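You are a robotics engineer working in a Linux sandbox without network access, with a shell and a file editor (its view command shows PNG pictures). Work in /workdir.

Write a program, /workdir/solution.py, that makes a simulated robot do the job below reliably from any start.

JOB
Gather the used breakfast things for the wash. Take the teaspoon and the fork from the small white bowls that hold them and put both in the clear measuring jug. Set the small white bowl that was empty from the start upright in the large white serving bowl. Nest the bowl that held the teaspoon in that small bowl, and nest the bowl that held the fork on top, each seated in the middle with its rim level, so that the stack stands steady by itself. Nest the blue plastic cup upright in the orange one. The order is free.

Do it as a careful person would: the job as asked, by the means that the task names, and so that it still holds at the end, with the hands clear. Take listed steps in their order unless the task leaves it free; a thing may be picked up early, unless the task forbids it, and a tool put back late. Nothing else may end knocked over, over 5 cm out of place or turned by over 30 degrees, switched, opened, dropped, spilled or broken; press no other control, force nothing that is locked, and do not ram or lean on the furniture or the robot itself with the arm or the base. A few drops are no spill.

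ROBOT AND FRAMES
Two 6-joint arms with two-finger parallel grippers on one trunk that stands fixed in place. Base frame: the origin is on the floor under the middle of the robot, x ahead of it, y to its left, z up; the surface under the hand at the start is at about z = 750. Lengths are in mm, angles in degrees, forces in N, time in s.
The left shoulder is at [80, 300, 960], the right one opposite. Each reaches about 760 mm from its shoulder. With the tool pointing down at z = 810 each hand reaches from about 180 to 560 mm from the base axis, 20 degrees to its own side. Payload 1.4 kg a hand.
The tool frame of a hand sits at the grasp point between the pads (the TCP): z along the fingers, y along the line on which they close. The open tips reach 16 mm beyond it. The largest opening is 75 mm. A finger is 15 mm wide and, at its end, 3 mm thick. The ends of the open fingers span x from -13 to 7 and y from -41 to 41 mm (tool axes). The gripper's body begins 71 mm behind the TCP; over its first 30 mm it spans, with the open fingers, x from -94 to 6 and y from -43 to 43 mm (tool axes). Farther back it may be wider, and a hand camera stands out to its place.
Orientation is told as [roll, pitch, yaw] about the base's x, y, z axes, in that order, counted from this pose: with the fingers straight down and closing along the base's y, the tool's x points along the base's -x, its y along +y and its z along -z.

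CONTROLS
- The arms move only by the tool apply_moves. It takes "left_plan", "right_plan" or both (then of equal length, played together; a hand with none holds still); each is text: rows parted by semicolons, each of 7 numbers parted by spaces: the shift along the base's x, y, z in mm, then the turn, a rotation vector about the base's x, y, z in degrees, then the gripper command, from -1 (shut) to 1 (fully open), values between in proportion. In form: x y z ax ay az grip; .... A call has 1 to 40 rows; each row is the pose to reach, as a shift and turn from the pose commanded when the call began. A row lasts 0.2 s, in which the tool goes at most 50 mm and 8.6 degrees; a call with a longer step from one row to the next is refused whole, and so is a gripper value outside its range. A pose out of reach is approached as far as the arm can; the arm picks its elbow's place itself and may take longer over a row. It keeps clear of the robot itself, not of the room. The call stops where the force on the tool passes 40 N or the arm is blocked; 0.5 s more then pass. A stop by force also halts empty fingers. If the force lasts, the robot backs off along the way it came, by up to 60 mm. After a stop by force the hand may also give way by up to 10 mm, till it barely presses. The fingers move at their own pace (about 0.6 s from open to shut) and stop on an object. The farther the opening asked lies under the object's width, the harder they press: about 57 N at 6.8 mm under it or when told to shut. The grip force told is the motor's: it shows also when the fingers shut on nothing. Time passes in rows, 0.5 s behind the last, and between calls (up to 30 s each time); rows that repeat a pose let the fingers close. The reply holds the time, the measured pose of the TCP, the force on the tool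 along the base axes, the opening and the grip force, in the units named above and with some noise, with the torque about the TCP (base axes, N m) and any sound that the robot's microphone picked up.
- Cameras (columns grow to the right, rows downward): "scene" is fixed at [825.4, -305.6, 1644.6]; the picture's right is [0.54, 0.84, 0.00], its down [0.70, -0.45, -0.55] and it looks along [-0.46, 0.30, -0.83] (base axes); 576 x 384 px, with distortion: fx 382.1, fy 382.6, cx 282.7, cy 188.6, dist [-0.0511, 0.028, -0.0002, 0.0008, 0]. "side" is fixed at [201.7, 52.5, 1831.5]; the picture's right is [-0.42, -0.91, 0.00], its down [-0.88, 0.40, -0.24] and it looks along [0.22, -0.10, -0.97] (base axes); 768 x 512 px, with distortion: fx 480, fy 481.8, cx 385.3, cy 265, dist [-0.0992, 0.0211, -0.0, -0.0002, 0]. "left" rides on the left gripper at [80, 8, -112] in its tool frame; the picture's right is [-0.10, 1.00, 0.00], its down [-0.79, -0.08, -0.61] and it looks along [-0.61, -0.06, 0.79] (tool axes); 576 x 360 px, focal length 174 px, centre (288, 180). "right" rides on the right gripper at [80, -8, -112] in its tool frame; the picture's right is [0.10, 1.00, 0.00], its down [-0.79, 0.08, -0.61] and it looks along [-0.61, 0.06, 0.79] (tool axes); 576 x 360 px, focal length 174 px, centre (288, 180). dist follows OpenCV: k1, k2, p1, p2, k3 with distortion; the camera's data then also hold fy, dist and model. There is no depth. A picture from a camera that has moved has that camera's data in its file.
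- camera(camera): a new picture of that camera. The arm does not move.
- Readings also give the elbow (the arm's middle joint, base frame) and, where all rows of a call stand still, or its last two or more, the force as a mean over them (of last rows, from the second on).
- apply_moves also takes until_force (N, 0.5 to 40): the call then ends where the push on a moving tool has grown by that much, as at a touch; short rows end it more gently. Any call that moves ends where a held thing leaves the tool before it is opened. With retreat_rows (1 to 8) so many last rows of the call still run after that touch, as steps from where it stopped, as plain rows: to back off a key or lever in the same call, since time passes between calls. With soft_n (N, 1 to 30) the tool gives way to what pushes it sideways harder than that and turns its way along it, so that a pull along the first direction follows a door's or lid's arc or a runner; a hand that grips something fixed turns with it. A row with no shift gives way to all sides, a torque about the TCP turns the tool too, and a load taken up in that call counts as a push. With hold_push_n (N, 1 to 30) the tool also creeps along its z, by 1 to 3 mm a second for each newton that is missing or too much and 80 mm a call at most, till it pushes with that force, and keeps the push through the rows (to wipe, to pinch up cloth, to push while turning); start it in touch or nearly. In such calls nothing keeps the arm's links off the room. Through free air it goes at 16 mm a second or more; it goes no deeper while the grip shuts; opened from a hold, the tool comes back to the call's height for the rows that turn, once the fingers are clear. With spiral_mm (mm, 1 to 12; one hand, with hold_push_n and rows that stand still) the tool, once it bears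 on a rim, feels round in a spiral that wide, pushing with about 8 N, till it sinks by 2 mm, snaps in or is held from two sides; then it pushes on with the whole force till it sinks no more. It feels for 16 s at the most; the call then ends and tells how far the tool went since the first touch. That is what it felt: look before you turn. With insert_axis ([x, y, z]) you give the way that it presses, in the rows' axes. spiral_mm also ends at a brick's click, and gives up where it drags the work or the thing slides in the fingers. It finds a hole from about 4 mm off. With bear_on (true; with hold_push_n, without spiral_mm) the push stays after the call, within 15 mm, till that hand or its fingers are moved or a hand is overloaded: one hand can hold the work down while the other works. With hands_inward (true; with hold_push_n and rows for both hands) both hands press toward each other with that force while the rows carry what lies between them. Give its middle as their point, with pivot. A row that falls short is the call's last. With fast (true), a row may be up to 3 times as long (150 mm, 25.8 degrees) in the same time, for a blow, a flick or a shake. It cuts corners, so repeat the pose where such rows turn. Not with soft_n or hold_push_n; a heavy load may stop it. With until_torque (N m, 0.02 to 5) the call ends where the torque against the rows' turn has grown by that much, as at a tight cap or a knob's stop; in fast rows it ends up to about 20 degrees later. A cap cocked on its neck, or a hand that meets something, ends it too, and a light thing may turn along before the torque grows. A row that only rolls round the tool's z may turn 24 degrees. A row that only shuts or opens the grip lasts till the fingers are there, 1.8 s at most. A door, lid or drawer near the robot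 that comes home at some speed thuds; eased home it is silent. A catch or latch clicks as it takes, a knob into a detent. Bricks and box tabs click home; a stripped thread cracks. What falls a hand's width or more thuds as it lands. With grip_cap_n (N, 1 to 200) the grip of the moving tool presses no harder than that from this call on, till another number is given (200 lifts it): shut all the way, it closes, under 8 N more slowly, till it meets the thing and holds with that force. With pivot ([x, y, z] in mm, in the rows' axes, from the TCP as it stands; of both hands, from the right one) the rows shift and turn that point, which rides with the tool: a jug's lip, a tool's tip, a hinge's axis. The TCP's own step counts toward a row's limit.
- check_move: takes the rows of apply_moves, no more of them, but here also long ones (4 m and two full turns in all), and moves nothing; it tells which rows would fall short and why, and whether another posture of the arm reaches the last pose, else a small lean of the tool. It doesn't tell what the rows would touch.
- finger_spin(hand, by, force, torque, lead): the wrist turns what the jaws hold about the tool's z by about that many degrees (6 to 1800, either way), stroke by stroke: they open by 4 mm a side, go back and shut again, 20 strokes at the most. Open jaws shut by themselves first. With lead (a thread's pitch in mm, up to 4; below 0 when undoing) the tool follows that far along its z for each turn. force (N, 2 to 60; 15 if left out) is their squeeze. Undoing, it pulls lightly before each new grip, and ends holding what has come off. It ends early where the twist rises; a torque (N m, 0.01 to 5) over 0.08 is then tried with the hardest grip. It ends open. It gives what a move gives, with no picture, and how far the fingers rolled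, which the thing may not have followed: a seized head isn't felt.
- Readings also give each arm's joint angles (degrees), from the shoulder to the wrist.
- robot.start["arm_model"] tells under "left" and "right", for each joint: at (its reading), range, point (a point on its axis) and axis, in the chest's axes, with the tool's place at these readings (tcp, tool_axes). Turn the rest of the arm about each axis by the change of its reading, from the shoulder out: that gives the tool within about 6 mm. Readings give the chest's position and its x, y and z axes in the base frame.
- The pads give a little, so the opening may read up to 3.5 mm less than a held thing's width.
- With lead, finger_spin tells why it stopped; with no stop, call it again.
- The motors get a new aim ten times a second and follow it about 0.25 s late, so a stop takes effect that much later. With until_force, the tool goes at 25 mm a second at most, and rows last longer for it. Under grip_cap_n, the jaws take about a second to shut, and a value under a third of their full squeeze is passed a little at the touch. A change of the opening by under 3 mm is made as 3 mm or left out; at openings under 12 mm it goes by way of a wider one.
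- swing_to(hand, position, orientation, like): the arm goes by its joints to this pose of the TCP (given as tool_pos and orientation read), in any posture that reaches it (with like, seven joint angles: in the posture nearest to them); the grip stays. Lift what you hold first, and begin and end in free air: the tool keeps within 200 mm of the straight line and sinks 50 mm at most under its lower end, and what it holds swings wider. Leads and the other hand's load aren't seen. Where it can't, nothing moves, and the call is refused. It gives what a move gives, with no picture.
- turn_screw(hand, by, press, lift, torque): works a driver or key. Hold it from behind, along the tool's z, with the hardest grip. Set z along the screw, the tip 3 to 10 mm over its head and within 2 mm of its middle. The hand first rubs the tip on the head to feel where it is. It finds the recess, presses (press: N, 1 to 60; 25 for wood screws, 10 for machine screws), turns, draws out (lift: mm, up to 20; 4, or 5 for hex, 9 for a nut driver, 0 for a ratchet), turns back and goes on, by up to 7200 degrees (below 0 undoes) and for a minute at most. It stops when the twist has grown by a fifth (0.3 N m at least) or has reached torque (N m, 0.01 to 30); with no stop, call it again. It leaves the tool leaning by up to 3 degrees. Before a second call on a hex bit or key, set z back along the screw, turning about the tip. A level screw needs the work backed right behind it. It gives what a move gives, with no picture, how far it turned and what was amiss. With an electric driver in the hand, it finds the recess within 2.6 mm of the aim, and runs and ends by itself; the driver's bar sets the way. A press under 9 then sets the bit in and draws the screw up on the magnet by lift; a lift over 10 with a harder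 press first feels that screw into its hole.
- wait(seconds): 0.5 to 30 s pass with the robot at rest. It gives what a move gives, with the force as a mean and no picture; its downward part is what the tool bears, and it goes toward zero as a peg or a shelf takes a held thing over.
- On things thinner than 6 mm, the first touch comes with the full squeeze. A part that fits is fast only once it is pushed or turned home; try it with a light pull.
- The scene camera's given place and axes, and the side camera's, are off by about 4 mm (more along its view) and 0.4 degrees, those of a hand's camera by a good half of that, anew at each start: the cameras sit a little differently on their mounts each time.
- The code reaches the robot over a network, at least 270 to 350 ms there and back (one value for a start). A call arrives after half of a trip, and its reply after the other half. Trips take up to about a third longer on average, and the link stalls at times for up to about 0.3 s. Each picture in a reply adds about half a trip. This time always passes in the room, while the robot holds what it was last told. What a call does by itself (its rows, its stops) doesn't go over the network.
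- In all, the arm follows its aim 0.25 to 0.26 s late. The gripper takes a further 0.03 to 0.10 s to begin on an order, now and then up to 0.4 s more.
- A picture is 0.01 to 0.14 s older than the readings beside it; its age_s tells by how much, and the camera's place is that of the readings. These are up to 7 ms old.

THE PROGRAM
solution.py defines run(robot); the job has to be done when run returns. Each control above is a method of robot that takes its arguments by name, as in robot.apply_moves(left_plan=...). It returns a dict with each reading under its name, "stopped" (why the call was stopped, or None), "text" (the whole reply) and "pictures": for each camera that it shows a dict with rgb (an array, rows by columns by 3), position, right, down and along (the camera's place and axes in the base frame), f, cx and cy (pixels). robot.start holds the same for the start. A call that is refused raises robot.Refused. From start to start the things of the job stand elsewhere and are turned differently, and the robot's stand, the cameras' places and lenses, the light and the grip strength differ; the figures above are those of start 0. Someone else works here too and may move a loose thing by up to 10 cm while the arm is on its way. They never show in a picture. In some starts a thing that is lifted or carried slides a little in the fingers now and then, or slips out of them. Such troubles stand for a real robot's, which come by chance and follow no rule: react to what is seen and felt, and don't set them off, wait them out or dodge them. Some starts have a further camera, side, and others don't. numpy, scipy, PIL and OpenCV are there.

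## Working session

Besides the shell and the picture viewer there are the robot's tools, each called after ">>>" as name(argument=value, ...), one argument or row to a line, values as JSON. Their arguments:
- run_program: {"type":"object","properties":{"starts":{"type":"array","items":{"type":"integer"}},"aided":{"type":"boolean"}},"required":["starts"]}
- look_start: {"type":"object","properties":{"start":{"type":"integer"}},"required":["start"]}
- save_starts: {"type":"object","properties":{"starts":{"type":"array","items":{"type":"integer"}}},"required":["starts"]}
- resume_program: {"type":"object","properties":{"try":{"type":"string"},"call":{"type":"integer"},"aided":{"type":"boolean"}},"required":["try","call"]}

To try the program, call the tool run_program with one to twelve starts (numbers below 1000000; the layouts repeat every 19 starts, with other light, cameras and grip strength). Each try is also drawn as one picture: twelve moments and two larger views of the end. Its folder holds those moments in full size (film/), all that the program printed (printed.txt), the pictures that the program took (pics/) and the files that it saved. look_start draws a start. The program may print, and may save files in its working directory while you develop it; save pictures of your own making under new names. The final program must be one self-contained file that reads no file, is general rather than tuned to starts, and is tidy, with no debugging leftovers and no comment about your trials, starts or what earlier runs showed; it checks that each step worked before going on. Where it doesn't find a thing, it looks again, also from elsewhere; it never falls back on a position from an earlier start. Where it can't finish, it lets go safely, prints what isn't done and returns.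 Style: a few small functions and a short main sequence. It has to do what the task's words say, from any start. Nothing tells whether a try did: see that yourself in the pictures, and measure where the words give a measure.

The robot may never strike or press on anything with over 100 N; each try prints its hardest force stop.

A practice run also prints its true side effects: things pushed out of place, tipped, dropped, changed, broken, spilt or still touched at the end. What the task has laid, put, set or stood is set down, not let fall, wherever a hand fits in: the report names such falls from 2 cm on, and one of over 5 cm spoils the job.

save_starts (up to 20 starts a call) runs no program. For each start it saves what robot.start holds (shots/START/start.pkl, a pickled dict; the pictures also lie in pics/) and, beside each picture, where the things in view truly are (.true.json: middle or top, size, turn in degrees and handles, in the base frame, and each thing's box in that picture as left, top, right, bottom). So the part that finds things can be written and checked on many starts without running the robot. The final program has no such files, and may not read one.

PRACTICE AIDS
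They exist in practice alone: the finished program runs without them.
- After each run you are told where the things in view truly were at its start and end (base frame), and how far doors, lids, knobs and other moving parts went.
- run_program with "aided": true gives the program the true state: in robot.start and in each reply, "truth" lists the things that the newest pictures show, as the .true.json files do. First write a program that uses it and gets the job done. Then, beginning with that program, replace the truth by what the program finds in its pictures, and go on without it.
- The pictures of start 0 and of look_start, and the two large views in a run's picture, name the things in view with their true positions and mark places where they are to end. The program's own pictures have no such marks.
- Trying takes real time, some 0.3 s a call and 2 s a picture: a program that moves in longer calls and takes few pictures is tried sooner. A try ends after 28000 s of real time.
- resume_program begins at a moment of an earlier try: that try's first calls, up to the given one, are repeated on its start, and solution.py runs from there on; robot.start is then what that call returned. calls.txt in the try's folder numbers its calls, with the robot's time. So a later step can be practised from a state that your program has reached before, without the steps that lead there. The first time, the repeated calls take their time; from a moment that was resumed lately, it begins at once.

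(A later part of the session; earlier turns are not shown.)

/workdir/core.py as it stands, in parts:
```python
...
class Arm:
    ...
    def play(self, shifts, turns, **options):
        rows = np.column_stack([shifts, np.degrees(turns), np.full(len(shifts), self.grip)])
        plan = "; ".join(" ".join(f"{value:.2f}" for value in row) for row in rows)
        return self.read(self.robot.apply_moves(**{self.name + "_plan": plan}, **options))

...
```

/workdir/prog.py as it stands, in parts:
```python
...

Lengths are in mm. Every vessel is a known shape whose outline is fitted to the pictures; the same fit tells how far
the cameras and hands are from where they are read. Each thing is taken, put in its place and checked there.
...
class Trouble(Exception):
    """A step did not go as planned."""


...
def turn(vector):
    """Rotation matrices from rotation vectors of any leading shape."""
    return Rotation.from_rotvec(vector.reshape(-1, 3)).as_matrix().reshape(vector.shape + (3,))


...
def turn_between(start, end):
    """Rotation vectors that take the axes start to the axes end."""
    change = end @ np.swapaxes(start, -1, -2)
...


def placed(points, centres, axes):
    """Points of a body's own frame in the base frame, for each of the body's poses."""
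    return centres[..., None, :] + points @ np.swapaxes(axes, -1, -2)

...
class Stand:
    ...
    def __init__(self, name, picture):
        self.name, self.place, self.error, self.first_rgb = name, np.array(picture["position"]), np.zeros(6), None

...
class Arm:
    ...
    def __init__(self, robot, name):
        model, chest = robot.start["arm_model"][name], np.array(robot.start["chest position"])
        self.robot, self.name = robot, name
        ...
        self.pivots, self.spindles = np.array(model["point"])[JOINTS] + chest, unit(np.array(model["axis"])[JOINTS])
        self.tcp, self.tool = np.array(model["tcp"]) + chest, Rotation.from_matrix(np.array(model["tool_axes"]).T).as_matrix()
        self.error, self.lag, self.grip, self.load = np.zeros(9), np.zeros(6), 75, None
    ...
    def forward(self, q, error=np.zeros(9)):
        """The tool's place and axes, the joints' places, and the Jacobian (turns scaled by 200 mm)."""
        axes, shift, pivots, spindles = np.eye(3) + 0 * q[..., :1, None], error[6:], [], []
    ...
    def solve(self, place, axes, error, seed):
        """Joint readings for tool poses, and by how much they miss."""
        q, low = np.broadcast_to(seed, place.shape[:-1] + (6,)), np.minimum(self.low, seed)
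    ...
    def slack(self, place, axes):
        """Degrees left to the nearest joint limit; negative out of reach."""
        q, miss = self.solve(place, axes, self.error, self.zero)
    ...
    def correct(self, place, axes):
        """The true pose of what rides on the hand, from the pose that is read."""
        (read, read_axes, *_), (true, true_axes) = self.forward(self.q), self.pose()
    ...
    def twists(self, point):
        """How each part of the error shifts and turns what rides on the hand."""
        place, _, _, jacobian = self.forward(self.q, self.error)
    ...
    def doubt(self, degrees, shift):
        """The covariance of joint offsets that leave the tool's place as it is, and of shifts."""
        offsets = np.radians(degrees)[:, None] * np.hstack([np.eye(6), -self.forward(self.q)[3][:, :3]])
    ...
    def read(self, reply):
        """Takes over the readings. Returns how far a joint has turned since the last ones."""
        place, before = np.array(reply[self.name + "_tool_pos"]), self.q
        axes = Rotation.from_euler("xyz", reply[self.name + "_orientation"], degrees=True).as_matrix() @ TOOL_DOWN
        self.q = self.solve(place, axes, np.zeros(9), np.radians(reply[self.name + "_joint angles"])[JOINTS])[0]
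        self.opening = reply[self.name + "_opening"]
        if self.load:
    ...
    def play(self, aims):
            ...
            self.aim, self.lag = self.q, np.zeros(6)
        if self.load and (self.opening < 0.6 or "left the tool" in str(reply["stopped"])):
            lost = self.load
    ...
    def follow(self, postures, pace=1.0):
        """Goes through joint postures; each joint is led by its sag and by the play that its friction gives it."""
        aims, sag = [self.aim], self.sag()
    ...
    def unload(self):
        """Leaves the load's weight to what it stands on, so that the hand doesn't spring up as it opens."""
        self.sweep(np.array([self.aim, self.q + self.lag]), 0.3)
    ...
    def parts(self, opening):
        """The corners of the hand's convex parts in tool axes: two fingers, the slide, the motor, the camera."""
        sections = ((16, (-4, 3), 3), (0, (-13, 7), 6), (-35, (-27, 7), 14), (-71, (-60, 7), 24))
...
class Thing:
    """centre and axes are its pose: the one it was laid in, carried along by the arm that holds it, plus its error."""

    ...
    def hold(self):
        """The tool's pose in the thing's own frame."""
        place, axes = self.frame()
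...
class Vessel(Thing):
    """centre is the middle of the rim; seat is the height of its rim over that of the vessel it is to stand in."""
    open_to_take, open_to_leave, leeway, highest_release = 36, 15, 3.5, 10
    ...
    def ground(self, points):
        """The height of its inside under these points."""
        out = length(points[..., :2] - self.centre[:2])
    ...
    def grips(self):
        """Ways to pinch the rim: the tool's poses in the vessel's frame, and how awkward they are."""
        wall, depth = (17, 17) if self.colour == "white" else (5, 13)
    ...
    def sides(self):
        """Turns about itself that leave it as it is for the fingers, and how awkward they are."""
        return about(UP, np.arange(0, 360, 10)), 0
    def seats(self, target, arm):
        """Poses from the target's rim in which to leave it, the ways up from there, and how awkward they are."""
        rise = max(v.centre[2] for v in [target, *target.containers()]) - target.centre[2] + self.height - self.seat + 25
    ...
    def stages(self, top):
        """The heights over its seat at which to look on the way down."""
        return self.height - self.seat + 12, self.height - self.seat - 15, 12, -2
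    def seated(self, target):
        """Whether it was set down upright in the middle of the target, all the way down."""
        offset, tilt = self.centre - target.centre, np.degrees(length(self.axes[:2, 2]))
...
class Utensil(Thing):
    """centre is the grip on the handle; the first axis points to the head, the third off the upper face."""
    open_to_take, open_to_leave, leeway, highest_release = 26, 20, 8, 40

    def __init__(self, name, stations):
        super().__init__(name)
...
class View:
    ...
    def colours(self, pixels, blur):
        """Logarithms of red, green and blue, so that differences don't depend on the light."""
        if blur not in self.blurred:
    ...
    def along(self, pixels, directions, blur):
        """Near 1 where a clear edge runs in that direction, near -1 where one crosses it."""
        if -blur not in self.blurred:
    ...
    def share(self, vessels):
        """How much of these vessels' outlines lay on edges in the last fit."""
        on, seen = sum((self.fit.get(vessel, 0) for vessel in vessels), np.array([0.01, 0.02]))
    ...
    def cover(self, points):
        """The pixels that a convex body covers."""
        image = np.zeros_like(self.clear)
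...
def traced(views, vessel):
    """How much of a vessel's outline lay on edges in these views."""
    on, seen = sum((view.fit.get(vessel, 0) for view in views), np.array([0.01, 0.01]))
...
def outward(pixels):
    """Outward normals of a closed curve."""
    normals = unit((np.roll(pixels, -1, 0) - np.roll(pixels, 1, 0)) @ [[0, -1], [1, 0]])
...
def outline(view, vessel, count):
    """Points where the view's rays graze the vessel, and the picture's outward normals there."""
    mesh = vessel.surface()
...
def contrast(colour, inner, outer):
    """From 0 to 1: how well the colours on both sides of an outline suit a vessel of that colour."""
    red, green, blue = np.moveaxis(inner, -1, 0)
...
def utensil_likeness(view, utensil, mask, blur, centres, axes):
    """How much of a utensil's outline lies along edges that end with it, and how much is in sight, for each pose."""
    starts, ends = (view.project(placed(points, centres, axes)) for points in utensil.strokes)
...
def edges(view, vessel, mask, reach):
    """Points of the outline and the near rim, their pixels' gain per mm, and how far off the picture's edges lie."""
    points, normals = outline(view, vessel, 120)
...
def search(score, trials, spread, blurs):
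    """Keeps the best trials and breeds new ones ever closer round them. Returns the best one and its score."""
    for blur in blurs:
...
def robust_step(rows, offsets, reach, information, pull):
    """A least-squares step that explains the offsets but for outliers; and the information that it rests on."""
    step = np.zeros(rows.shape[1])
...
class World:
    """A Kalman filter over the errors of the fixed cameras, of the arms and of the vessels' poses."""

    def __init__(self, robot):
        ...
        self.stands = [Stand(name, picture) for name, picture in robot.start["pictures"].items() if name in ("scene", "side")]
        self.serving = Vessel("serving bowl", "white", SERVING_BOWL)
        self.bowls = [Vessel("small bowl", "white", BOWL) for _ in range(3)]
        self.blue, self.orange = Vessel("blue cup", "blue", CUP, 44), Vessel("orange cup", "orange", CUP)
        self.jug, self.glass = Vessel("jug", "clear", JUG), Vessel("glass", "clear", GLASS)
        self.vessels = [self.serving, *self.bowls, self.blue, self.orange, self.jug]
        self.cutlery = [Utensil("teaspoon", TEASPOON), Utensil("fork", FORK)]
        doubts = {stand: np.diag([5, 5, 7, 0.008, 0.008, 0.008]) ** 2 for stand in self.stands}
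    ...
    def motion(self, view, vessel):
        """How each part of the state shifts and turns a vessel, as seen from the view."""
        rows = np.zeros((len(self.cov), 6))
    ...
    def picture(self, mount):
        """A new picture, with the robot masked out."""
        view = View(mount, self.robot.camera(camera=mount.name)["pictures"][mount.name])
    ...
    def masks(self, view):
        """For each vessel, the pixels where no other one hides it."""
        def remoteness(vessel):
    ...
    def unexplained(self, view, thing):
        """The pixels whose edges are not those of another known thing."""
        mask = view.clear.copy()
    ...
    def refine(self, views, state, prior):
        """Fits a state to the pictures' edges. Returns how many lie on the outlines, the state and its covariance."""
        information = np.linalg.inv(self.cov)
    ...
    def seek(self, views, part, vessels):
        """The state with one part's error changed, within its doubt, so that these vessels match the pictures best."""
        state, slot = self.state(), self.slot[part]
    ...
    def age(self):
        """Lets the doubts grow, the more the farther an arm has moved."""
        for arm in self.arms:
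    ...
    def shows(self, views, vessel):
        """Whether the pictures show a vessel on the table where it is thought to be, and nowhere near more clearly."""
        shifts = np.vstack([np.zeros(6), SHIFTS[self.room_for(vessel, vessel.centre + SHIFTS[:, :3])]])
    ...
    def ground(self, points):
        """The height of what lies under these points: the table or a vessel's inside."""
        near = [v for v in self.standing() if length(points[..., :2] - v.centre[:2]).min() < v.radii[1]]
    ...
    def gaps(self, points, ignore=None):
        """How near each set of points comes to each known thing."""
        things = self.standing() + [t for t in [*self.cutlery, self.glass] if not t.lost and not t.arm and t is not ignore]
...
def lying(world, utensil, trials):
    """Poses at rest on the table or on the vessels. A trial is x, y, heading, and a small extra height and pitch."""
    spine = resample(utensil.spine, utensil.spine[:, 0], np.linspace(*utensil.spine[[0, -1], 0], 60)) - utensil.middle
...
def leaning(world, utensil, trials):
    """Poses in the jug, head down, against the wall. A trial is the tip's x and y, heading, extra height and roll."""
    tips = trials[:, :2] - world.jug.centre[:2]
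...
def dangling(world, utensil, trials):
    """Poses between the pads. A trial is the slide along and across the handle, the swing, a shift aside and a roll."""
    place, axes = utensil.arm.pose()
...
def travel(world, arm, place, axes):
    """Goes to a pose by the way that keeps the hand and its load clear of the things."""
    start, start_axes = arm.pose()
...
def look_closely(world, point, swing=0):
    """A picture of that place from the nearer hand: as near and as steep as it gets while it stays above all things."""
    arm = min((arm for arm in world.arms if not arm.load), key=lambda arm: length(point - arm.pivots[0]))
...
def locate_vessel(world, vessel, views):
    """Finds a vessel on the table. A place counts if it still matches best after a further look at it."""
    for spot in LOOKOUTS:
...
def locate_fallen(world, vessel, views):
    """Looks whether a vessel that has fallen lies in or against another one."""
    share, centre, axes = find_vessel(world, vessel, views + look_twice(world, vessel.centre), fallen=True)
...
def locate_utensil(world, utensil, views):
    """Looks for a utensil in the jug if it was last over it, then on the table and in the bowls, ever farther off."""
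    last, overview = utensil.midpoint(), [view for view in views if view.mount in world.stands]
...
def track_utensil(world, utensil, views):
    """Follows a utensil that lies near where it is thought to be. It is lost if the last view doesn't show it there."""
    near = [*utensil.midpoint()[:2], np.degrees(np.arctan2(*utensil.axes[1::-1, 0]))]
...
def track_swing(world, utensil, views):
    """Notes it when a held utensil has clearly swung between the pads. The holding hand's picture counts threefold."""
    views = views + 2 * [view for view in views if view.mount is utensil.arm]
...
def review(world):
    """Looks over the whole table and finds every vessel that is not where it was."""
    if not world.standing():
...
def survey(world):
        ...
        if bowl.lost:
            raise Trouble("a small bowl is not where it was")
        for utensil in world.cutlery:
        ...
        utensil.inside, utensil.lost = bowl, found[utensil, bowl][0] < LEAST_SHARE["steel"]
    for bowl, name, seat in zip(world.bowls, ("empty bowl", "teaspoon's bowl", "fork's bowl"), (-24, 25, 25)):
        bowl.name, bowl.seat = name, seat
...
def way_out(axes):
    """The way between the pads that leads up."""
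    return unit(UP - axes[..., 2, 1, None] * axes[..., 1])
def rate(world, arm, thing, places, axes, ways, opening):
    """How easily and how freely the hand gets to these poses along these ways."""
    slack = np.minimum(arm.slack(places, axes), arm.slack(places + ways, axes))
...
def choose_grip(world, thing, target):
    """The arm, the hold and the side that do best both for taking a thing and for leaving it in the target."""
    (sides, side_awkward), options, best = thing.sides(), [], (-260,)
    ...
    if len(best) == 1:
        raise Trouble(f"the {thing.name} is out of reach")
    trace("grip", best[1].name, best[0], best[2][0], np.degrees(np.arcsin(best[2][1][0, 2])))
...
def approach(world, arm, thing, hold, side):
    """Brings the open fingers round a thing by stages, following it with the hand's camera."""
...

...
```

```bash
cd /workdir; cat > part1.py <<'EOF'
"""Gathers the breakfast things: the cutlery into the jug, the bowls into a stack, one cup into the other.

Every vessel is a known shape whose outline is fitted to the pictures; the same fit tells how far the cameras and the
hands are from where they are read. Each thing is taken, put in its place and checked there. Lengths are in mm, and
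"axes" is a matrix whose columns are a body's axes in the base frame.
"""
from collections import namedtuple
from contextlib import suppress
from itertools import permutations, product

import cv2
import numpy as np
from scipy.linalg import block_diag
from scipy.spatial.transform import Rotation

TABLE = 750.0
ABOVE_ALL = TABLE + 185
X, Y, UP = np.eye(3)
RANDOM = np.random.default_rng(0)

# The robot. The third joint of the readings is not used by the arm.
TOOL_DOWN = np.diag([-1.0, 1.0, -1.0])
HAND_CAMERA = np.array([80, 0, -112])
JOINTS = [0, 1, 3, 4, 5, 6]
JOINT_PLAY = np.radians([0.25, 0.8, 0.45, 0.33, 0.38, 0.32])
STRETCHED_ELBOW = np.radians(34)
# In tool axes. A finger's sections: z, span in x, thickness. The slide, the motor and the camera: spans in x, y and z.
FINGER = [(16, (-4, 3), 3), (0, (-13, 7), 6), (-35, (-27, 7), 14), (-71, (-60, 7), 24)]
HAND = [((-94, 7), (-45, 45), (-71, -101)), ((-76, -12), (-32, 32), (-101, -150)), ((72, 108), (-24, 24), (-105, -142))]

# Vessels: depth below the rim, outer radius.
BOWL = [(0, 73.6), (1.2, 75), (8, 74), (18, 71.5), (28, 68), (38, 62.5), (48, 55), (58, 44), (67, 31)]
SERVING_BOWL = [(0, 123), (2, 125), (12, 123), (26, 119.5), (41, 113), (56, 104), (71, 90.5), (85, 73.5), (99, 50)]
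CUP = [(0, 36.3), (1, 36.5), (50, 32.6), (100, 28.5)]
JUG = [(0, 59.7), (1, 60), (72, 54), (145, 48)]
GLASS = [(0, 39.5), (1, 40), (46, 36), (92, 32)]
# Cutlery, from the handle's end to the tip: way from the grip toward the head, height, half width.
TEASPOON = [(-26, -1, 4), (-2, 0, 4), (32, 6, 2.6), (53, 10, 2), (66, 9, 2.5), (74, 7, 10), (88, 6, 14), (101, 6, 12),
            (112, 7, 4)]
FORK = [(-64, -3, 5.5), (-12, 0, 5), (23, 0, 3.2), (46, -3, 3), (58, -5, 7), (72, -6, 11), (100, 1, 12), (130, 15, 10)]
# How well a thing has to match the pictures to count as seen.
LEAST_SHARE = {"white": 0.38, "blue": 0.28, "orange": 0.25, "clear": 0.18, "steel": 0.25}
# How far a vessel's pose may be off: shifts in mm and turns in radians, in its own axes.
ON_TABLE = np.array([6, 6, 0.2, 0.002, 0.002, 0.002])
ANYHOW = np.array([4, 4, 4, 0.06, 0.06, 0.06])

Match = namedtuple("Match", "share centre axes")


class Trouble(Exception):
    """A step did not go as planned."""


def trace(*a):
    pass


# Geometry

def length(v):
    return np.linalg.norm(v, axis=-1)


def unit(v):
    return v / np.maximum(length(v)[..., None], 1e-9)


def bearing(v):
    return np.degrees(np.arctan2(v[1], v[0]))


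def ramp(value, low, high):
    return np.clip((value - low) / (high - low), 0, 1)


def grid(*values):
    return [v.ravel() for v in np.meshgrid(*values, indexing="ij")]


def box(xs, ys, zs):
    return np.stack(grid(xs, ys, zs), 1).astype(float)


def ring(count):
    angle = np.linspace(0, 2 * np.pi, count, endpoint=False)
    return np.stack([np.cos(angle), np.sin(angle), 0 * angle], 1)


def resample(rows, run, marks):
    return np.stack([np.interp(marks, run, column) for column in rows.T], -1)


def apply(matrix, v):
    return (matrix @ np.asarray(v, float)[..., None])[..., 0]


def as_axes(vectors):
    return Rotation.from_matrix(np.array(vectors).T).as_matrix()


def turn(vector):
    """Rotation matrices from rotation vectors of any leading shape."""
    return Rotation.from_rotvec(vector.reshape(-1, 3)).as_matrix().reshape(vector.shape + (3,))


def about(axis, degrees):
    return turn(np.radians(degrees)[..., None] * axis)


def turn_between(start, end):
    """Rotation vectors that take the axes start to the axes end."""
    change = end @ np.swapaxes(start, -1, -2)
    return Rotation.from_matrix(change.reshape(-1, 3, 3)).as_rotvec().reshape(change.shape[:-1])


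def placed(points, centres, axes):
    """Points of a body's own frame in the base frame, for each of the body's poses."""
    return centres[..., None, :] + points @ np.swapaxes(axes, -1, -2)


def moved(twists, lever):
    """Twists (rows of a shift and a turn) as they act on a point at the end of that lever."""
    return np.hstack([twists[:, :3] + np.cross(twists[:, 3:], lever), twists[:, 3:]])


# Where to search: the squares of the table, the shifts within one, the tilts of a fallen vessel, places to look at.
TILES = box([330, 530, 730], np.arange(-500, 501, 200), [0])
SHIFTS = np.pad(box(*[np.arange(-104, 105, 4)] * 2, [0]), ((0, 0), (0, 3)))
TILTS = turn(np.radians([tilt for tilt in box(*[np.arange(-48, 49, 12)] * 2, [0]) if length(tilt) < 50]))
LOOKOUTS = box([450, 650], [-300, 0, 300], [TABLE + 150])


# What carries the cameras

class Stand:
    """A fixed camera. error holds the shift and the turn that give its true pose."""

    def __init__(self, name, picture):
        self.name, self.place = name, np.array(picture["position"])
        self.error, self.first_rgb = np.zeros(6), None

    def correct(self, place, axes):
        return place + self.error[:3], turn(self.error[3:]) @ axes

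    def twists(self, point):
        return moved(np.eye(6), point - self.place)


class Arm:
    """q holds the joint readings, aim their command, error the joints' offsets and a shift that give the true pose."""

    def __init__(self, robot, name):
        model, chest = robot.start["arm_model"][name], np.array(robot.start["chest position"])
        self.robot, self.name = robot, name
        self.pivots, self.spindles = np.array(model["point"])[JOINTS] + chest, unit(np.array(model["axis"])[JOINTS])
        self.tcp, self.tool = np.array(model["tcp"]) + chest, as_axes(model["tool_axes"])
        self.low, self.high = np.radians(np.add(model["range"], [2, -2]))[JOINTS].T
        self.low[2] = STRETCHED_ELBOW
        self.error, self.lag, self.grip, self.load = np.zeros(9), np.zeros(6), 75, None
        self.q = self.zero = np.radians(model["at"])[JOINTS]
        self.read(robot.start)
        self.aim = self.seen_at = self.q

    def forward(self, q, error=np.zeros(9)):
        """The tool's place and axes, the joints' places, and the Jacobian (turns scaled by 200 mm)."""
        axes, shift, pivots, spindles = np.eye(3) + 0 * q[..., :1, None], error[6:], [], []
        for i, (pivot, spindle) in enumerate(zip(self.pivots, self.spindles)):
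            pivots.append(axes @ pivot + shift)
            spindles.append(axes @ spindle)
            axes = axes @ turn(spindle * (q[..., i, None] + error[i] - self.zero[i]))
            shift = pivots[-1] - axes @ pivot
        place, pivots, spindles = axes @ self.tcp + shift, np.stack(pivots, -2), np.stack(spindles, -2)
        jacobian = np.concatenate([np.cross(spindles, place[..., None, :] - pivots), 200 * spindles], -1)
        return place, axes @ self.tool, pivots, jacobian

    def solve(self, place, axes, error, seed):
        """Joint readings for tool poses, and by how much they miss."""
        q, low = np.broadcast_to(seed, place.shape[:-1] + (6,)), np.minimum(self.low, seed)
        for _ in range(20):
            now, now_axes, _, jacobian = self.forward(q, error)
            miss = np.concatenate([place - now, 200 * turn_between(now_axes, axes)], -1)
            damping = (20 + length(miss) ** 2 / 2)[..., None, None] * np.eye(6)
            normal, pull = jacobian @ np.swapaxes(jacobian, -1, -2) + damping, jacobian @ miss[..., None]
            stuck = np.where(np.linalg.solve(normal, pull)[..., 0] > 0, q >= self.high, q <= low)
            q = np.clip(q + np.linalg.solve(normal + 1e12 * stuck[..., None] * np.eye(6), pull)[..., 0], low, self.high)
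        return q, length(miss)

    def slack(self, place, axes):
        """Degrees left to the nearest joint limit; negative out of reach."""
        q, miss = self.solve(place, axes, self.error, self.zero)
        return np.degrees(np.minimum(q - self.low, self.high - q)).min(-1) - miss

    def pose(self):
        return self.forward(self.q, self.error)[:2]

    def correct(self, place, axes):
        """The true pose of what rides on the hand, from the pose that is read."""
        (read, read_axes, *_), (true, true_axes) = self.forward(self.q), self.pose()
        return true + true_axes @ read_axes.T @ (place - read), true_axes @ read_axes.T @ axes

    def twists(self, point):
        """How each part of the error shifts and turns what rides on the hand."""
        place, _, _, jacobian = self.forward(self.q, self.error)
        return moved(np.vstack([jacobian / np.repeat([1, 200], 3), np.eye(3, 6)]), point - place)

    def doubt(self, degrees, shift):
        """The covariance of joint offsets that leave the tool's place as it is, and of shifts."""
        offsets = np.radians(degrees)[:, None] * np.hstack([np.eye(6), -self.forward(self.q)[3][:, :3]])
        return offsets.T @ offsets + np.diag([0] * 6 + [shift ** 2] * 3)

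    def read(self, reply):
        """Takes over the readings. Returns how far a joint has turned since the last ones."""
        place, before = np.array(reply[self.name + "_tool_pos"]), self.q
        axes = Rotation.from_euler("xyz", reply[self.name + "_orientation"], degrees=True).as_matrix() @ TOOL_DOWN
        self.q = self.solve(place, axes, np.zeros(9), np.radians(reply[self.name + "_joint angles"])[JOINTS])[0]
        self.opening = reply[self.name + "_opening"]
        if self.load:
            self.load.follow()
        return np.degrees(np.abs(self.q - before).max())

    def play(self, aims):
        """One call through these commanded postures. Returns how far a joint has turned in it."""
        places, axes = self.forward(np.vstack([self.aim, aims]))[:2]
        rows = np.hstack([places - places[0], np.degrees(turn_between(axes[0], axes))])[1:]
        plan = "; ".join(" ".join(f"{value:.2f}" for value in [*row, self.grip / 37.5 - 1]) for row in rows)
        reply = self.robot.apply_moves(**{self.name + "_plan": plan})
        stopped = reply["stopped"] or ("out of reach" if "out of reach" in reply["text"] else "")
        turned, self.aim = self.read(reply), aims[-1]
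        if stopped:
            self.aim, self.lag = self.q, np.zeros(6)
        if self.load and (self.opening < 0.6 or "left the tool" in stopped):
            stopped = f"the {self.load.name} is not in the fingers"
            self.load.lose()
        if stopped:
            raise Trouble(stopped)
        return turned

    def sag(self):
        """How far the joints rest off their command beyond their play; no more than the load can cause."""
        most = np.radians(3.5 if isinstance(self.load, Vessel) else 0.8)
        return np.clip(self.aim - self.q - self.lag, -most, most)

    def follow(self, postures, pace=1.0):
        """Goes through joint postures; each joint is led by its sag and by the play that its friction gives it."""
        aims, sag = [self.aim], self.sag()
        play = JOINT_PLAY + np.abs(sag) / 5 * bool(self.load)
        for before, posture in zip([self.q, *postures], postures):
            self.lag = np.clip(self.lag + 10 * (posture - before), -play, play)
            aims.append(np.clip(posture + sag + self.lag, self.low - 0.02, self.high + 0.02))
        self.sweep(np.array(aims), pace)

    def sweep(self, aims, pace):
        """Plays commanded postures at an even pace, and waits till the arm is at rest."""
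        places, axes = self.forward(aims)[:2]
        rows = np.maximum(length(np.diff(places, axis=0)) / 26, length(turn_between(axes[:-1], axes[1:])) / 0.09)
        run = np.r_[0, rows.cumsum()]
        aims = resample(aims, run, np.linspace(0, run[-1], int(run[-1] / pace) + 2))
        for first in range(1, len(aims), 32):
            self.play(aims[first:first + 32])
        for _ in range(6):
            if self.play(aims[-1:]) < 0.5:
                break
            trace("moving", np.degrees(self.q[2]))

    def line(self, place, axes=None, pace=0.5):
        start, start_axes = self.pose()
        share = np.linspace(0, 1, 2 + int(length(place - start) / 25))[1:, None]
        spin = turn_between(start_axes, start_axes if axes is None else axes)
        path = start + share * (place - start), turn(share * spin) @ start_axes
        self.follow(self.solve(*path, self.error, self.q)[0], pace)

    def shift(self, way):
        self.line(self.pose()[0] + way)

    def unload(self):
        """Leaves the load's weight to what it stands on, so that the hand doesn't spring up as it opens."""
        self.sweep(np.array([self.aim, self.q + self.lag]), 0.3)

    def jaws(self, opening):
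        self.grip = opening
        self.play(np.array([self.aim, self.aim]))


def hand_parts(opening):
    """The corners of the hand's convex parts in tool axes: two fingers, the slide, the motor, the camera."""
    finger = np.vstack([box(xs, [opening / 2, opening / 2 + thickness], [z]) for z, xs, thickness in FINGER])
    return [finger * [1, -1, 1], finger] + [box(*spans) for spans in HAND]


def hand_skin(opening):
    """Points spread over the hand and the camera's stalk, in tool axes."""
    points = [np.linspace(finger[:-4], finger[4:], 5).reshape(-1, 3) for finger in hand_parts(opening)[:2]]
    points += [box(*(np.linspace(*span, count) for span, count in zip(spans, (5, 5, 2)))) for spans in HAND]
    return np.vstack(points + [np.linspace([-10, 0, -130], [72, 0, -125], 5)])


# Things

class Thing:
    """centre and axes are its pose: the one it was laid in, carried along by the arm that holds it, plus its error."""

    def __init__(self, name):
        self.name, self.arm, self.inside, self.home, self.taken_from = name, None, None, None, None
        self.lay(np.zeros(3), np.eye(3))
        self.lost, self.fell = True, False

    def frame(self):
        return self.arm.pose() if self.arm else (np.zeros(3), np.eye(3))

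    def lay(self, centre, axes, arm=None):
        if self.arm:
            self.arm.load = None
        if arm:
            arm.load = self
        self.arm, self.error, self.lost = arm, np.zeros(6), False
        origin, frame = self.frame()
        self.laid = frame.T @ (centre - origin), frame.T @ axes
        self.follow()

    def lose(self):
        self.lay(self.centre, self.axes)
        self.lost, self.fell, self.inside = True, True, None

    def follow(self):
        origin, frame = self.frame()
        self.centre = origin + frame @ (self.laid[0] + self.laid[1] @ self.error[:3])
        self.axes = frame @ self.laid[1] @ turn(self.error[3:])

    def hold(self):
        """The tool's pose in the thing's own frame."""
        place, axes = self.frame()
        return self.axes.T @ (place - self.centre), self.axes.T @ axes

    def containers(self):
        return [self.inside, *self.inside.containers()] if self.inside else []


class Vessel(Thing):
    """centre is the middle of the rim; seat is the height of its rim over that of the vessel it is to stand in."""
    open_to_take, open_to_leave, leeway, highest_release = 36, 15, 3.5, 10

    def __init__(self, name, colour, profile, seat=None):
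        super().__init__(name)
        self.colour, self.profile, self.seat = colour, profile, seat
        self.depths, self.radii = np.array(profile, float).T
        self.height = self.depths[-1]

    def radius(self, depth):
        return np.interp(depth, self.depths, self.radii)

    def surface(self, count=72):
        """Rings on the outer wall; the second one is the rim's outer edge."""
        rings = self.radii[:, None, None] * ring(count) - self.depths[:, None, None] * UP
        return placed(rings.reshape(-1, 3), self.centre, self.axes)

    def rim(self, count=72):
        return self.surface(count)[count:2 * count]

    def twists(self, point):
        return moved(block_diag(self.axes.T, self.axes.T), point - self.centre)

    def distance(self, points):
        """How far these points are from its wall; the jug's handle may be on any side."""
        own = (points - self.centre) @ self.axes
        depth, out = -own[..., 2], length(own[..., :2])
        wall = np.maximum(-depth, np.abs(out - self.radius(depth) + 2) - 2)
        handle = np.maximum(8 - depth, np.abs(out - 80) - 22) + 3
        return np.minimum(wall, handle) if self.profile is JUG else wall

    def covers(self, point):
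        return length((point - self.centre)[:2]) < self.radii[0]

    def ground(self, points):
        """The height of its inside under these points."""
        out = length(points[..., :2] - self.centre[:2])
        depth = np.interp(out + 5, self.radii[:0:-1], self.depths[:0:-1])
        return np.where(out < self.radii[1], self.centre[2] + 1 - np.minimum(depth, self.height - 8), TABLE)

    def slides(self):
        """The twists by which it may slide and swing between the pads."""
        place, axes = self.hold()
        twists = block_diag(axes.T * [[4], [1], [5]], axes.T * [[0.15], [0.12], [0.04]])
        return moved(twists, -place - 10 * axes[:, 2])

    def grips(self):
        """Ways to pinch the rim: the tool's poses in the vessel's frame, and how awkward they are."""
        wall, depth = (17, 17) if self.profile is BOWL else (5, 13)
        lean, side = grid([10, 20, 30, 40, 48, 56, 64], [-1, 1])
        axes = about(Y, wall) @ about(UP, 90 * side) @ about(Y, -lean) @ TOOL_DOWN
        tips = [self.radius(depth) - 0.5, 0, -depth] + np.outer(0.65 * depth * np.tan(np.radians(lean)) * side, Y)
        return tips - 16 * axes[..., 2], axes, lean / 3 + np.maximum(lean - 45, 0) / 2

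    def sides(self):
        """Turns about itself that leave it as it is for the fingers, and how awkward they are."""
        return about(UP, np.arange(0, 360, 10)), 0

    def seats(self, target, arm):
        """Poses from the target's rim in which to leave it, the ways up from there, and how awkward they are."""
        highest_rim = max(vessel.centre[2] for vessel in [target, *target.containers()])
        rise = highest_rim - target.centre[2] + self.height - self.seat + 25
        spring_on_landing = 2 * unit((target.centre - arm.pivots[0]) * [1, 1, 0]) * (self.profile is BOWL)
        return np.tile(self.seat * UP - spring_on_landing, (36, 1)), self.sides()[0], np.tile(rise * UP, (36, 1)), 0

    def stages(self, top):
        """The heights over its seat at which to look on the way down."""
        return self.height - self.seat + 12, self.height - self.seat - 15, 12, -2

    def seated(self, target):
        """Whether it was set down upright in the middle of the target, all the way down."""
        offset, tilt = self.centre - target.centre, np.degrees(length(self.axes[:2, 2]))
        centred = length(offset[:2]) < (9 if target.profile is SERVING_BOWL else 6)
        return self.inside is target and not self.fell and centred and abs(offset[2] - self.seat) < 5 and tilt < 3.5


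class Utensil(Thing):
    """centre is the grip on the handle; the first axis points to the head, the third off the upper face.

    strokes are the short lines of its outline, where edges should be, and some beyond its ends, where none should.
    """
    open_to_take, open_to_leave, leeway, highest_release = 26, 20, 8, 40

    def __init__(self, name, stations):
        super().__init__(name)
        stations = np.array(stations, float)
        along, height, width = resample(stations, stations[:, 0], np.linspace(*stations[[0, -1], 0], 30)).T
        self.spine, self.middle = np.stack([along, 0 * along, height], 1), (along[0] + along[-1]) / 2 * X
        sides = [self.spine + np.outer(side * width, Y) for side in (-1, 1)]
        border = np.vstack([sides[0], sides[1][::-1]])
        beyond = np.array([side[end] + gap * X for side in sides for end, gap in ((0, -8), (0, -14), (-1, 8), (-1, 14))])
        self.strokes = np.vstack([border, beyond - 2.5 * X]), np.vstack([np.roll(border, 1, 0), beyond + 2.5 * X])
        self.worth = np.r_[np.ones(len(border)), -np.ones(len(beyond))]
        self.margin = np.vstack([border + 5 * step for step in np.vstack([np.eye(3), -np.eye(3)])])

    def surface(self, count=None):
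        return placed(self.spine, self.centre, self.axes)

    def distance(self, points):
        own = (points - self.centre) @ self.axes
        return length(own - np.clip(own, self.spine[0] * X, self.spine[-1] * X)) - 10

    def midpoint(self):
        return self.centre + self.axes @ self.middle

    def turn_over(self):
        for points in (self.spine, self.margin, *self.strokes):
            points[:, 2] *= -1

    def grips(self):
        angle, along = grid([-12, 0, 8, 16, 24, 32, 45], [0, 8, 18, 32])
        axes = about(Y, -angle) @ about(UP, 180) @ TOOL_DOWN
        return resample(self.spine, self.spine[:, 0], along) - 5 * axes[..., 2], axes, along / 3

    def sides(self):
        roll = np.arange(-40, 41, 10)
        return about(X, roll), (roll / 9) ** 2

    def seats(self, jug, arm):
        """Head down, with the tip as near the floor as may be and the handle leaning away from the arm."""
        swing, lean, farthest, aside, height = grid(
            np.arange(-45, 46, 15), [6, 14, 22, 30], [-26, 5], [-20, 0, 20], [16, 25, 38, 54, 75])
        heading = about(UP, bearing(jug.centre - arm.pivots[0]) + swing)
        axes = heading @ about(Y, 90 + lean) @ about(X, 180)
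        ahead = np.clip(32 - 133 * np.tan(np.radians(lean)), -30 + np.abs(aside) / 3, farthest)
        tips = apply(heading, np.c_[ahead, aside, 0 * aside])
        centres = tips + np.outer(height - jug.height, UP) - axes @ self.spine[-1]
        awkward = np.abs(swing) / 20 - lean / 4 + np.abs(aside) / 5
        awkward += np.interp(height, [16, 25, 54, 75], [0, 12, 115, 150])
        return centres, axes, np.outer(jug.height + 31 - height, UP) - 0.3 * tips, awkward

    def stages(self, top):
        return top * np.array([0.9, 0.6, 0.3, 0.13, 0])

    def seated(self, jug):
        return self.inside is jug


EOF
cat > part2.py <<'EOF'
# Pictures

class View:
    """A picture. clear marks the pixels that the robot doesn't hide, fit counts each vessel's outline points."""

    def __init__(self, mount, picture):
        self.mount = mount
        self.given = np.array(picture["position"], float), as_axes([picture[key] for key in ("right", "down", "along")])
        self.place, self.axes = mount.correct(*self.given)
        self.focal = np.array([picture["f"], picture.get("fy", picture["f"])])
        self.middle, self.dist = np.array([picture["cx"], picture["cy"]]) - 0.5, picture.get("dist", np.zeros(5))
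        self.rgb = cv2.GaussianBlur(np.asarray(picture["rgb"], np.float32), (0, 0), 0.7)
        self.clear = np.pad(np.ones(np.subtract(self.rgb.shape[:2], 4), np.float32), 2)
        self.tints, self.grains, self.fit, self.good = {}, {}, {}, True

    def project(self, points):
        x, y, z = np.moveaxis((points - self.place) @ self.axes, -1, 0)
        z = np.maximum(z, np.hypot(x, y) / 3 + 1)
        x, y = x / z, y / z
        k1, k2, p1, p2, k3 = self.dist
        r2 = np.minimum(x * x + y * y, 1.5)
        gain = 1 + r2 * (k1 + r2 * (k2 + r2 * k3))
        bent = [x * gain + 2 * p1 * x * y + p2 * (r2 + 2 * x * x), y * gain + 2 * p2 * x * y + p1 * (r2 + 2 * y * y)]
        return np.stack(bent, -1) * self.focal + self.middle

    def colours(self, pixels, blur):
        """Logarithms of red, green and blue, so that differences don't depend on the light."""
        if blur not in self.tints:
            self.tints[blur] = cv2.GaussianBlur(np.log(self.rgb + 10), (0, 0), blur / 2.5)
        return sample(self.tints[blur], pixels)

    def along(self, pixels, directions, blur):
        """Near 1 where a clear edge runs in that direction, near -1 where one crosses it."""
        if blur not in self.grains:
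            down, right = np.gradient(np.log(self.rgb + 10), axis=(0, 1))
            grain = np.stack([right ** 2 - down ** 2, 2 * right * down], -1).sum(2)
            strength = (right ** 2 + down ** 2).sum(2, keepdims=True)
            self.grains[blur] = cv2.GaussianBlur(grain / (strength + 0.01), (0, 0), blur)
        x, y = np.moveaxis(unit(directions), -1, 0)
        return (sample(self.grains[blur], pixels) * np.stack([y * y - x * x, -2 * x * y], -1)).sum(-1)

    def share(self, vessels):
        """How much of these vessels' outlines lay on edges in the last fit."""
        on, seen = sum((self.fit.get(vessel, 0) for vessel in vessels), np.array([0.01, 0.02]))
        return on / seen

    def cover(self, points):
        """The pixels that a convex body covers."""
        image = np.zeros_like(self.clear)
        if ((points - self.place) @ self.axes[:, 2]).min() > 5:
            cv2.fillConvexPoly(image, cv2.convexHull(np.int32(self.project(points) + 0.5)), 1)
        return image


def traced(views, vessel):
    """How much of a vessel's outline lay on edges in these views."""
    on, seen = sum((view.fit.get(vessel, 0) for view in views), np.array([0.01, 0.01]))
    return on / seen


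def sample(image, pixels):
    flat = np.float32(pixels).reshape(-1, pixels.shape[-2], 2)
    return cv2.remap(image, flat, None, cv2.INTER_LINEAR).reshape(pixels.shape[:-1] + image.shape[2:])


def outward(pixels):
    """Outward normals of a closed curve."""
    normals = unit((np.roll(pixels, -1, 0) - np.roll(pixels, 1, 0)) @ [[0, -1], [1, 0]])
    return normals * np.sign((normals * (pixels - pixels.mean(0))).sum())


def outline(view, vessel, count):
    """Points where the view's rays graze the vessel, and the picture's outward normals there."""
    mesh = vessel.surface()
    hull = cv2.convexHull(np.float32(view.project(mesh)), returnPoints=False)[:, 0]
    corners = mesh[np.r_[hull, hull[0]]]
    run = np.r_[0, length(np.diff(corners, axis=0)).cumsum()]
    points = resample(corners, run, np.linspace(0, run[-1], count, endpoint=False))
    return points, outward(view.project(points))


def contrast(colour, inner, outer):
    """From 0 to 1: how well the colours on both sides of an outline suit a vessel of that colour."""
    red, green, blue = np.moveaxis(inner, -1, 0)
    paler, step = blue - outer[..., 2], length(inner - outer)
    if colour == "white":
        return ramp(np.maximum(paler, -0.7 * paler), 0.03, 0.5) * ramp(blue - red, -0.7, -0.4) * ramp(blue, 3.4, 3.9)
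    if colour == "blue":
        return ramp(step, 0.1, 0.7) * ramp(blue - red, -0.2, 0.1)
    if colour == "orange":
        return ramp(step, 0.1, 0.5) * ramp(red - green, 0.4, 0.6)
    return ramp(paler, 0.02, 0.2) * ramp(blue - red, -0.1, -0.25)


def likeness(view, vessel, mask, blur, twists):
    """How much of a vessel's outline and rim matches the picture, and how much is in sight, for each twist."""
    points, normals = outline(view, vessel, 40)
    points = np.vstack([points, vessel.rim(24)])
    pixels = view.project(points + twists[:, None, :3] + np.cross(twists[:, None, 3:], points - vessel.centre))
    border, rim = pixels[:, :40], pixels[:, 40:]
    colours = contrast(vessel.colour, *(view.colours(border + side * blur * normals, blur) for side in (-1, 1)))
    lines = [view.along(curve, np.roll(curve, 1, 1) - np.roll(curve, -1, 1), blur / 2.8) for curve in (border, rim)]
    seen = sample(mask, np.hstack([border, pixels]))
    return np.array([(np.hstack([colours, *lines]) * seen).mean(1), seen.mean(1)])


def utensil_likeness(view, utensil, mask, blur, centres, axes):
    """How much of a utensil's outline lies along edges that end with it, and how much is in sight, for each pose."""
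    starts, ends = (view.project(placed(points, centres, axes)) for points in utensil.strokes)
    seen = sample(mask, (starts + ends) / 2) * ramp(length(ends - starts), 0, 4)
    along = view.along((starts + ends) / 2, ends - starts, blur)
    along = np.where(utensil.worth > 0, along, np.maximum(along, 0))
    return np.array([(along * seen) @ utensil.worth, seen @ np.maximum(utensil.worth, 0)]) / len(utensil.worth)


def edges(view, vessel, mask, reach):
    """Points of the outline and the near rim, their pixels' gain per mm, and how far off the picture's edges lie."""
    (points, normals), rim = outline(view, vessel, 120), vessel.rim()
    near = ((view.project(points) - view.project(rim)[:, None]) * normals).sum(2).min(1) > 2 * reach + 1
    points, normals = np.vstack([points, rim[near]]), np.vstack([normals, outward(view.project(rim))[near]])
    pixels, steps = view.project(points), np.arange(-reach - 0.5, reach + 0.6, 0.5)
    gain = apply(np.stack([view.project(points + d) - pixels for d in 0.1 * np.eye(3)], 1) * 10, normals)
    probes = pixels[:, None] + steps[:, None] * normals[:, None]
    change = np.gradient(sample(view.rgb, probes), axis=1) * (sample(mask, probes) > 0.99)[..., None]
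    pale = vessel.colour in ("white", "clear")
    strength = np.abs(change[..., 2]) if pale else length(change) / 1.5
    favour = np.where(pale & (change[..., 2] > 0), 0.55, 1) * (1 - 0.4 * (steps / reach) ** 2)
    best = (np.minimum(strength, 6 + strength / 10) * favour)[:, 1:-1].argmax(1) + 1
    before, peak, after = (strength[np.arange(len(best)), best + k] for k in (-1, 0, 1))
    offsets = steps[best] + np.clip(0.25 * (before - after) / np.minimum(before - 2 * peak + after, -1e-3), -0.5, 0.5)
    offsets = np.where(peak > (0.8 if vessel.colour == "clear" else 1.5), offsets, 1000)
    seen = sample(mask, pixels[None])[0] > 0.99
    return points[seen], gain[seen], offsets[seen]


def search(score, trials, spread, blurs):
    """Keeps the best trials and breeds new ones ever closer round them. Returns the best one and its score."""
    for blur in blurs:
        scores = np.concatenate([score(trials[first:first + 1000], blur) for first in range(0, len(trials), 1000)])
        best = trials[np.argsort(-scores)[:len(trials) // 30]]
        scatter = RANDOM.normal(size=(29 * len(best), len(spread))) * spread * blur / blurs[0]
        trials = np.vstack([best, best.repeat(29, 0) + scatter])
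    return best[0], scores.max()


def robust_step(rows, offsets, reach, information, pull):
    """A least-squares step that explains the offsets but for outliers; and the information that it rests on."""
    step = np.zeros(rows.shape[1])
    for _ in range(6):
        weight = 1 / (1 + ((offsets - rows @ step) / (reach / 2.5)) ** 2) ** 2 / reach ** 2
        total = rows.T @ (weight[:, None] * rows) + information
        step = np.linalg.solve(total, rows.T @ (weight * offsets) + information @ pull)
    return step, total


# What is known of the scene

class World:
    """A Kalman filter over the errors of the fixed cameras, of the arms and of the vessels' poses."""

    def __init__(self, robot):
        pictures = robot.start["pictures"]
        self.robot = robot
        self.arms = [Arm(robot, name) for name in ("left", "right")]
        self.stands = [Stand(name, pictures[name]) for name in ("scene", "side") if name in pictures]
        self.serving = Vessel("serving bowl", "white", SERVING_BOWL)
        self.bowls = [Vessel("small bowl", "white", BOWL) for _ in range(3)]
        self.blue, self.orange = Vessel("blue cup", "blue", CUP, seat=44), Vessel("orange cup", "orange", CUP)
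        self.jug, self.glass = Vessel("jug", "clear", JUG), Vessel("glass", "clear", GLASS)
        self.vessels = [self.serving, *self.bowls, self.blue, self.orange, self.jug]
        self.cutlery = [Utensil("teaspoon", TEASPOON), Utensil("fork", FORK)]
        doubts = {stand: np.diag([5, 5, 7, 0.008, 0.008, 0.008]) ** 2 for stand in self.stands}
        doubts.update({arm: arm.doubt([1, 2.5, 2.5, 2.5, 1.5, 3], 5) for arm in self.arms})
        doubts.update({vessel: np.diag(ON_TABLE ** 2) for vessel in self.vessels})
        ends = np.cumsum([len(doubt) for doubt in doubts.values()])
        self.slot = {part: slice(end - len(doubts[part]), end) for part, end in zip(doubts, ends)}
        self.cov = block_diag(*doubts.values())

    def standing(self):
        return [vessel for vessel in self.vessels if not vessel.lost and not vessel.arm]

    def doubt(self, part):
        """That part's own block of the covariance."""
        return self.cov[self.slot[part], self.slot[part]]

    def loosen(self, part, doubt):
        self.cov[self.slot[part], self.slot[part]] += doubt

    def lay(self, thing, centre, axes, doubt, arm=None):
        thing.lay(centre, axes, arm)
        if thing in self.slot:
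            self.cov[self.slot[thing]], self.cov[:, self.slot[thing]] = 0, 0
            self.loosen(thing, np.diag(doubt ** 2))

    def state(self):
        return np.concatenate([part.error for part in self.slot])

    def adopt(self, state, views):
        for part, slot in self.slot.items():
            part.error = state[slot]
        for thing in self.vessels + self.cutlery:
            thing.follow()
        for view in views:
            view.place, view.axes = view.mount.correct(*view.given)

    def motion(self, view, vessel):
        """How each part of the state shifts and turns a vessel, as seen from the view."""
        rows = np.zeros((len(self.cov), 6))
        for part, sign in ((vessel, 1), (vessel.arm, 1), (view.mount, -1)):
            if part:
                rows[self.slot[part]] += sign * part.twists(vessel.centre)
        return rows

    def picture(self, mount):
        """A new picture, with the robot masked out."""
        view = View(mount, self.robot.camera(camera=mount.name)["pictures"][mount.name])
        for arm in self.arms:
            place, axes, pivots, _ = arm.forward(arm.q, arm.error)
            for part in hand_parts(arm.opening)[:4]:
                margin = np.sign(part - part.mean(0)) * (2 if arm is mount else 8)
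                view.clear *= 1 - view.cover(placed(part + margin, place, axes))
            for link in zip(pivots[1:], pivots[2:]) if arm is not mount else []:
                view.clear *= 1 - view.cover(np.vstack([end + box(*[(-35, 35)] * 3) for end in link]))
        return view

    def masks(self, view):
        """For each vessel, the pixels where no other one hides it."""
        def remoteness(vessel):
            if vessel.arm:
                return 0
            return remoteness(vessel.inside) - 0.1 if vessel.inside else length(vessel.centre - view.place)

        free, masks = view.clear, {}
        for vessel in sorted((vessel for vessel in self.vessels if not vessel.lost), key=remoteness):
            masks[vessel] = free
            for container in vessel.containers():
                wall = view.cover(container.surface()) - view.cover(container.surface()[:144])
                masks[vessel] = masks[vessel] * (1 - wall)
            free = free if vessel.colour == "clear" else free - masks[vessel] * view.cover(vessel.surface())
        return masks

    def unexplained(self, view, thing):
        """The pixels whose edges are not those of another known thing."""
        mask = view.clear.copy()
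        for vessel in self.standing():
            if thing not in [vessel, *vessel.containers()]:
                rings = np.int32(view.project(vessel.surface()) + 0.5).reshape(-1, 72, 2)
                curves = [cv2.convexHull(rings.reshape(-1, 2)), *rings[[0, -1] if vessel.colour == "clear" else [0]]]
                cv2.polylines(mask, curves, True, 0, int(2 + 6 * view.focal[0] / length(vessel.centre - view.place)))
        for other in self.cutlery:
            if other is not thing and not other.lost:
                mask *= 1 - view.cover(placed(other.margin, other.centre, other.axes))
        return mask

    def refine(self, views, state, prior):
        """Fits a state to the pictures' edges. Returns how many lie on the outlines, the state and its covariance."""
        information = np.linalg.inv(self.cov)
        self.adopt(state, views)
        masks = [self.masks(view) for view in views]
        for reach in (5, 3.5, 2.5, 1.5, 1.5):
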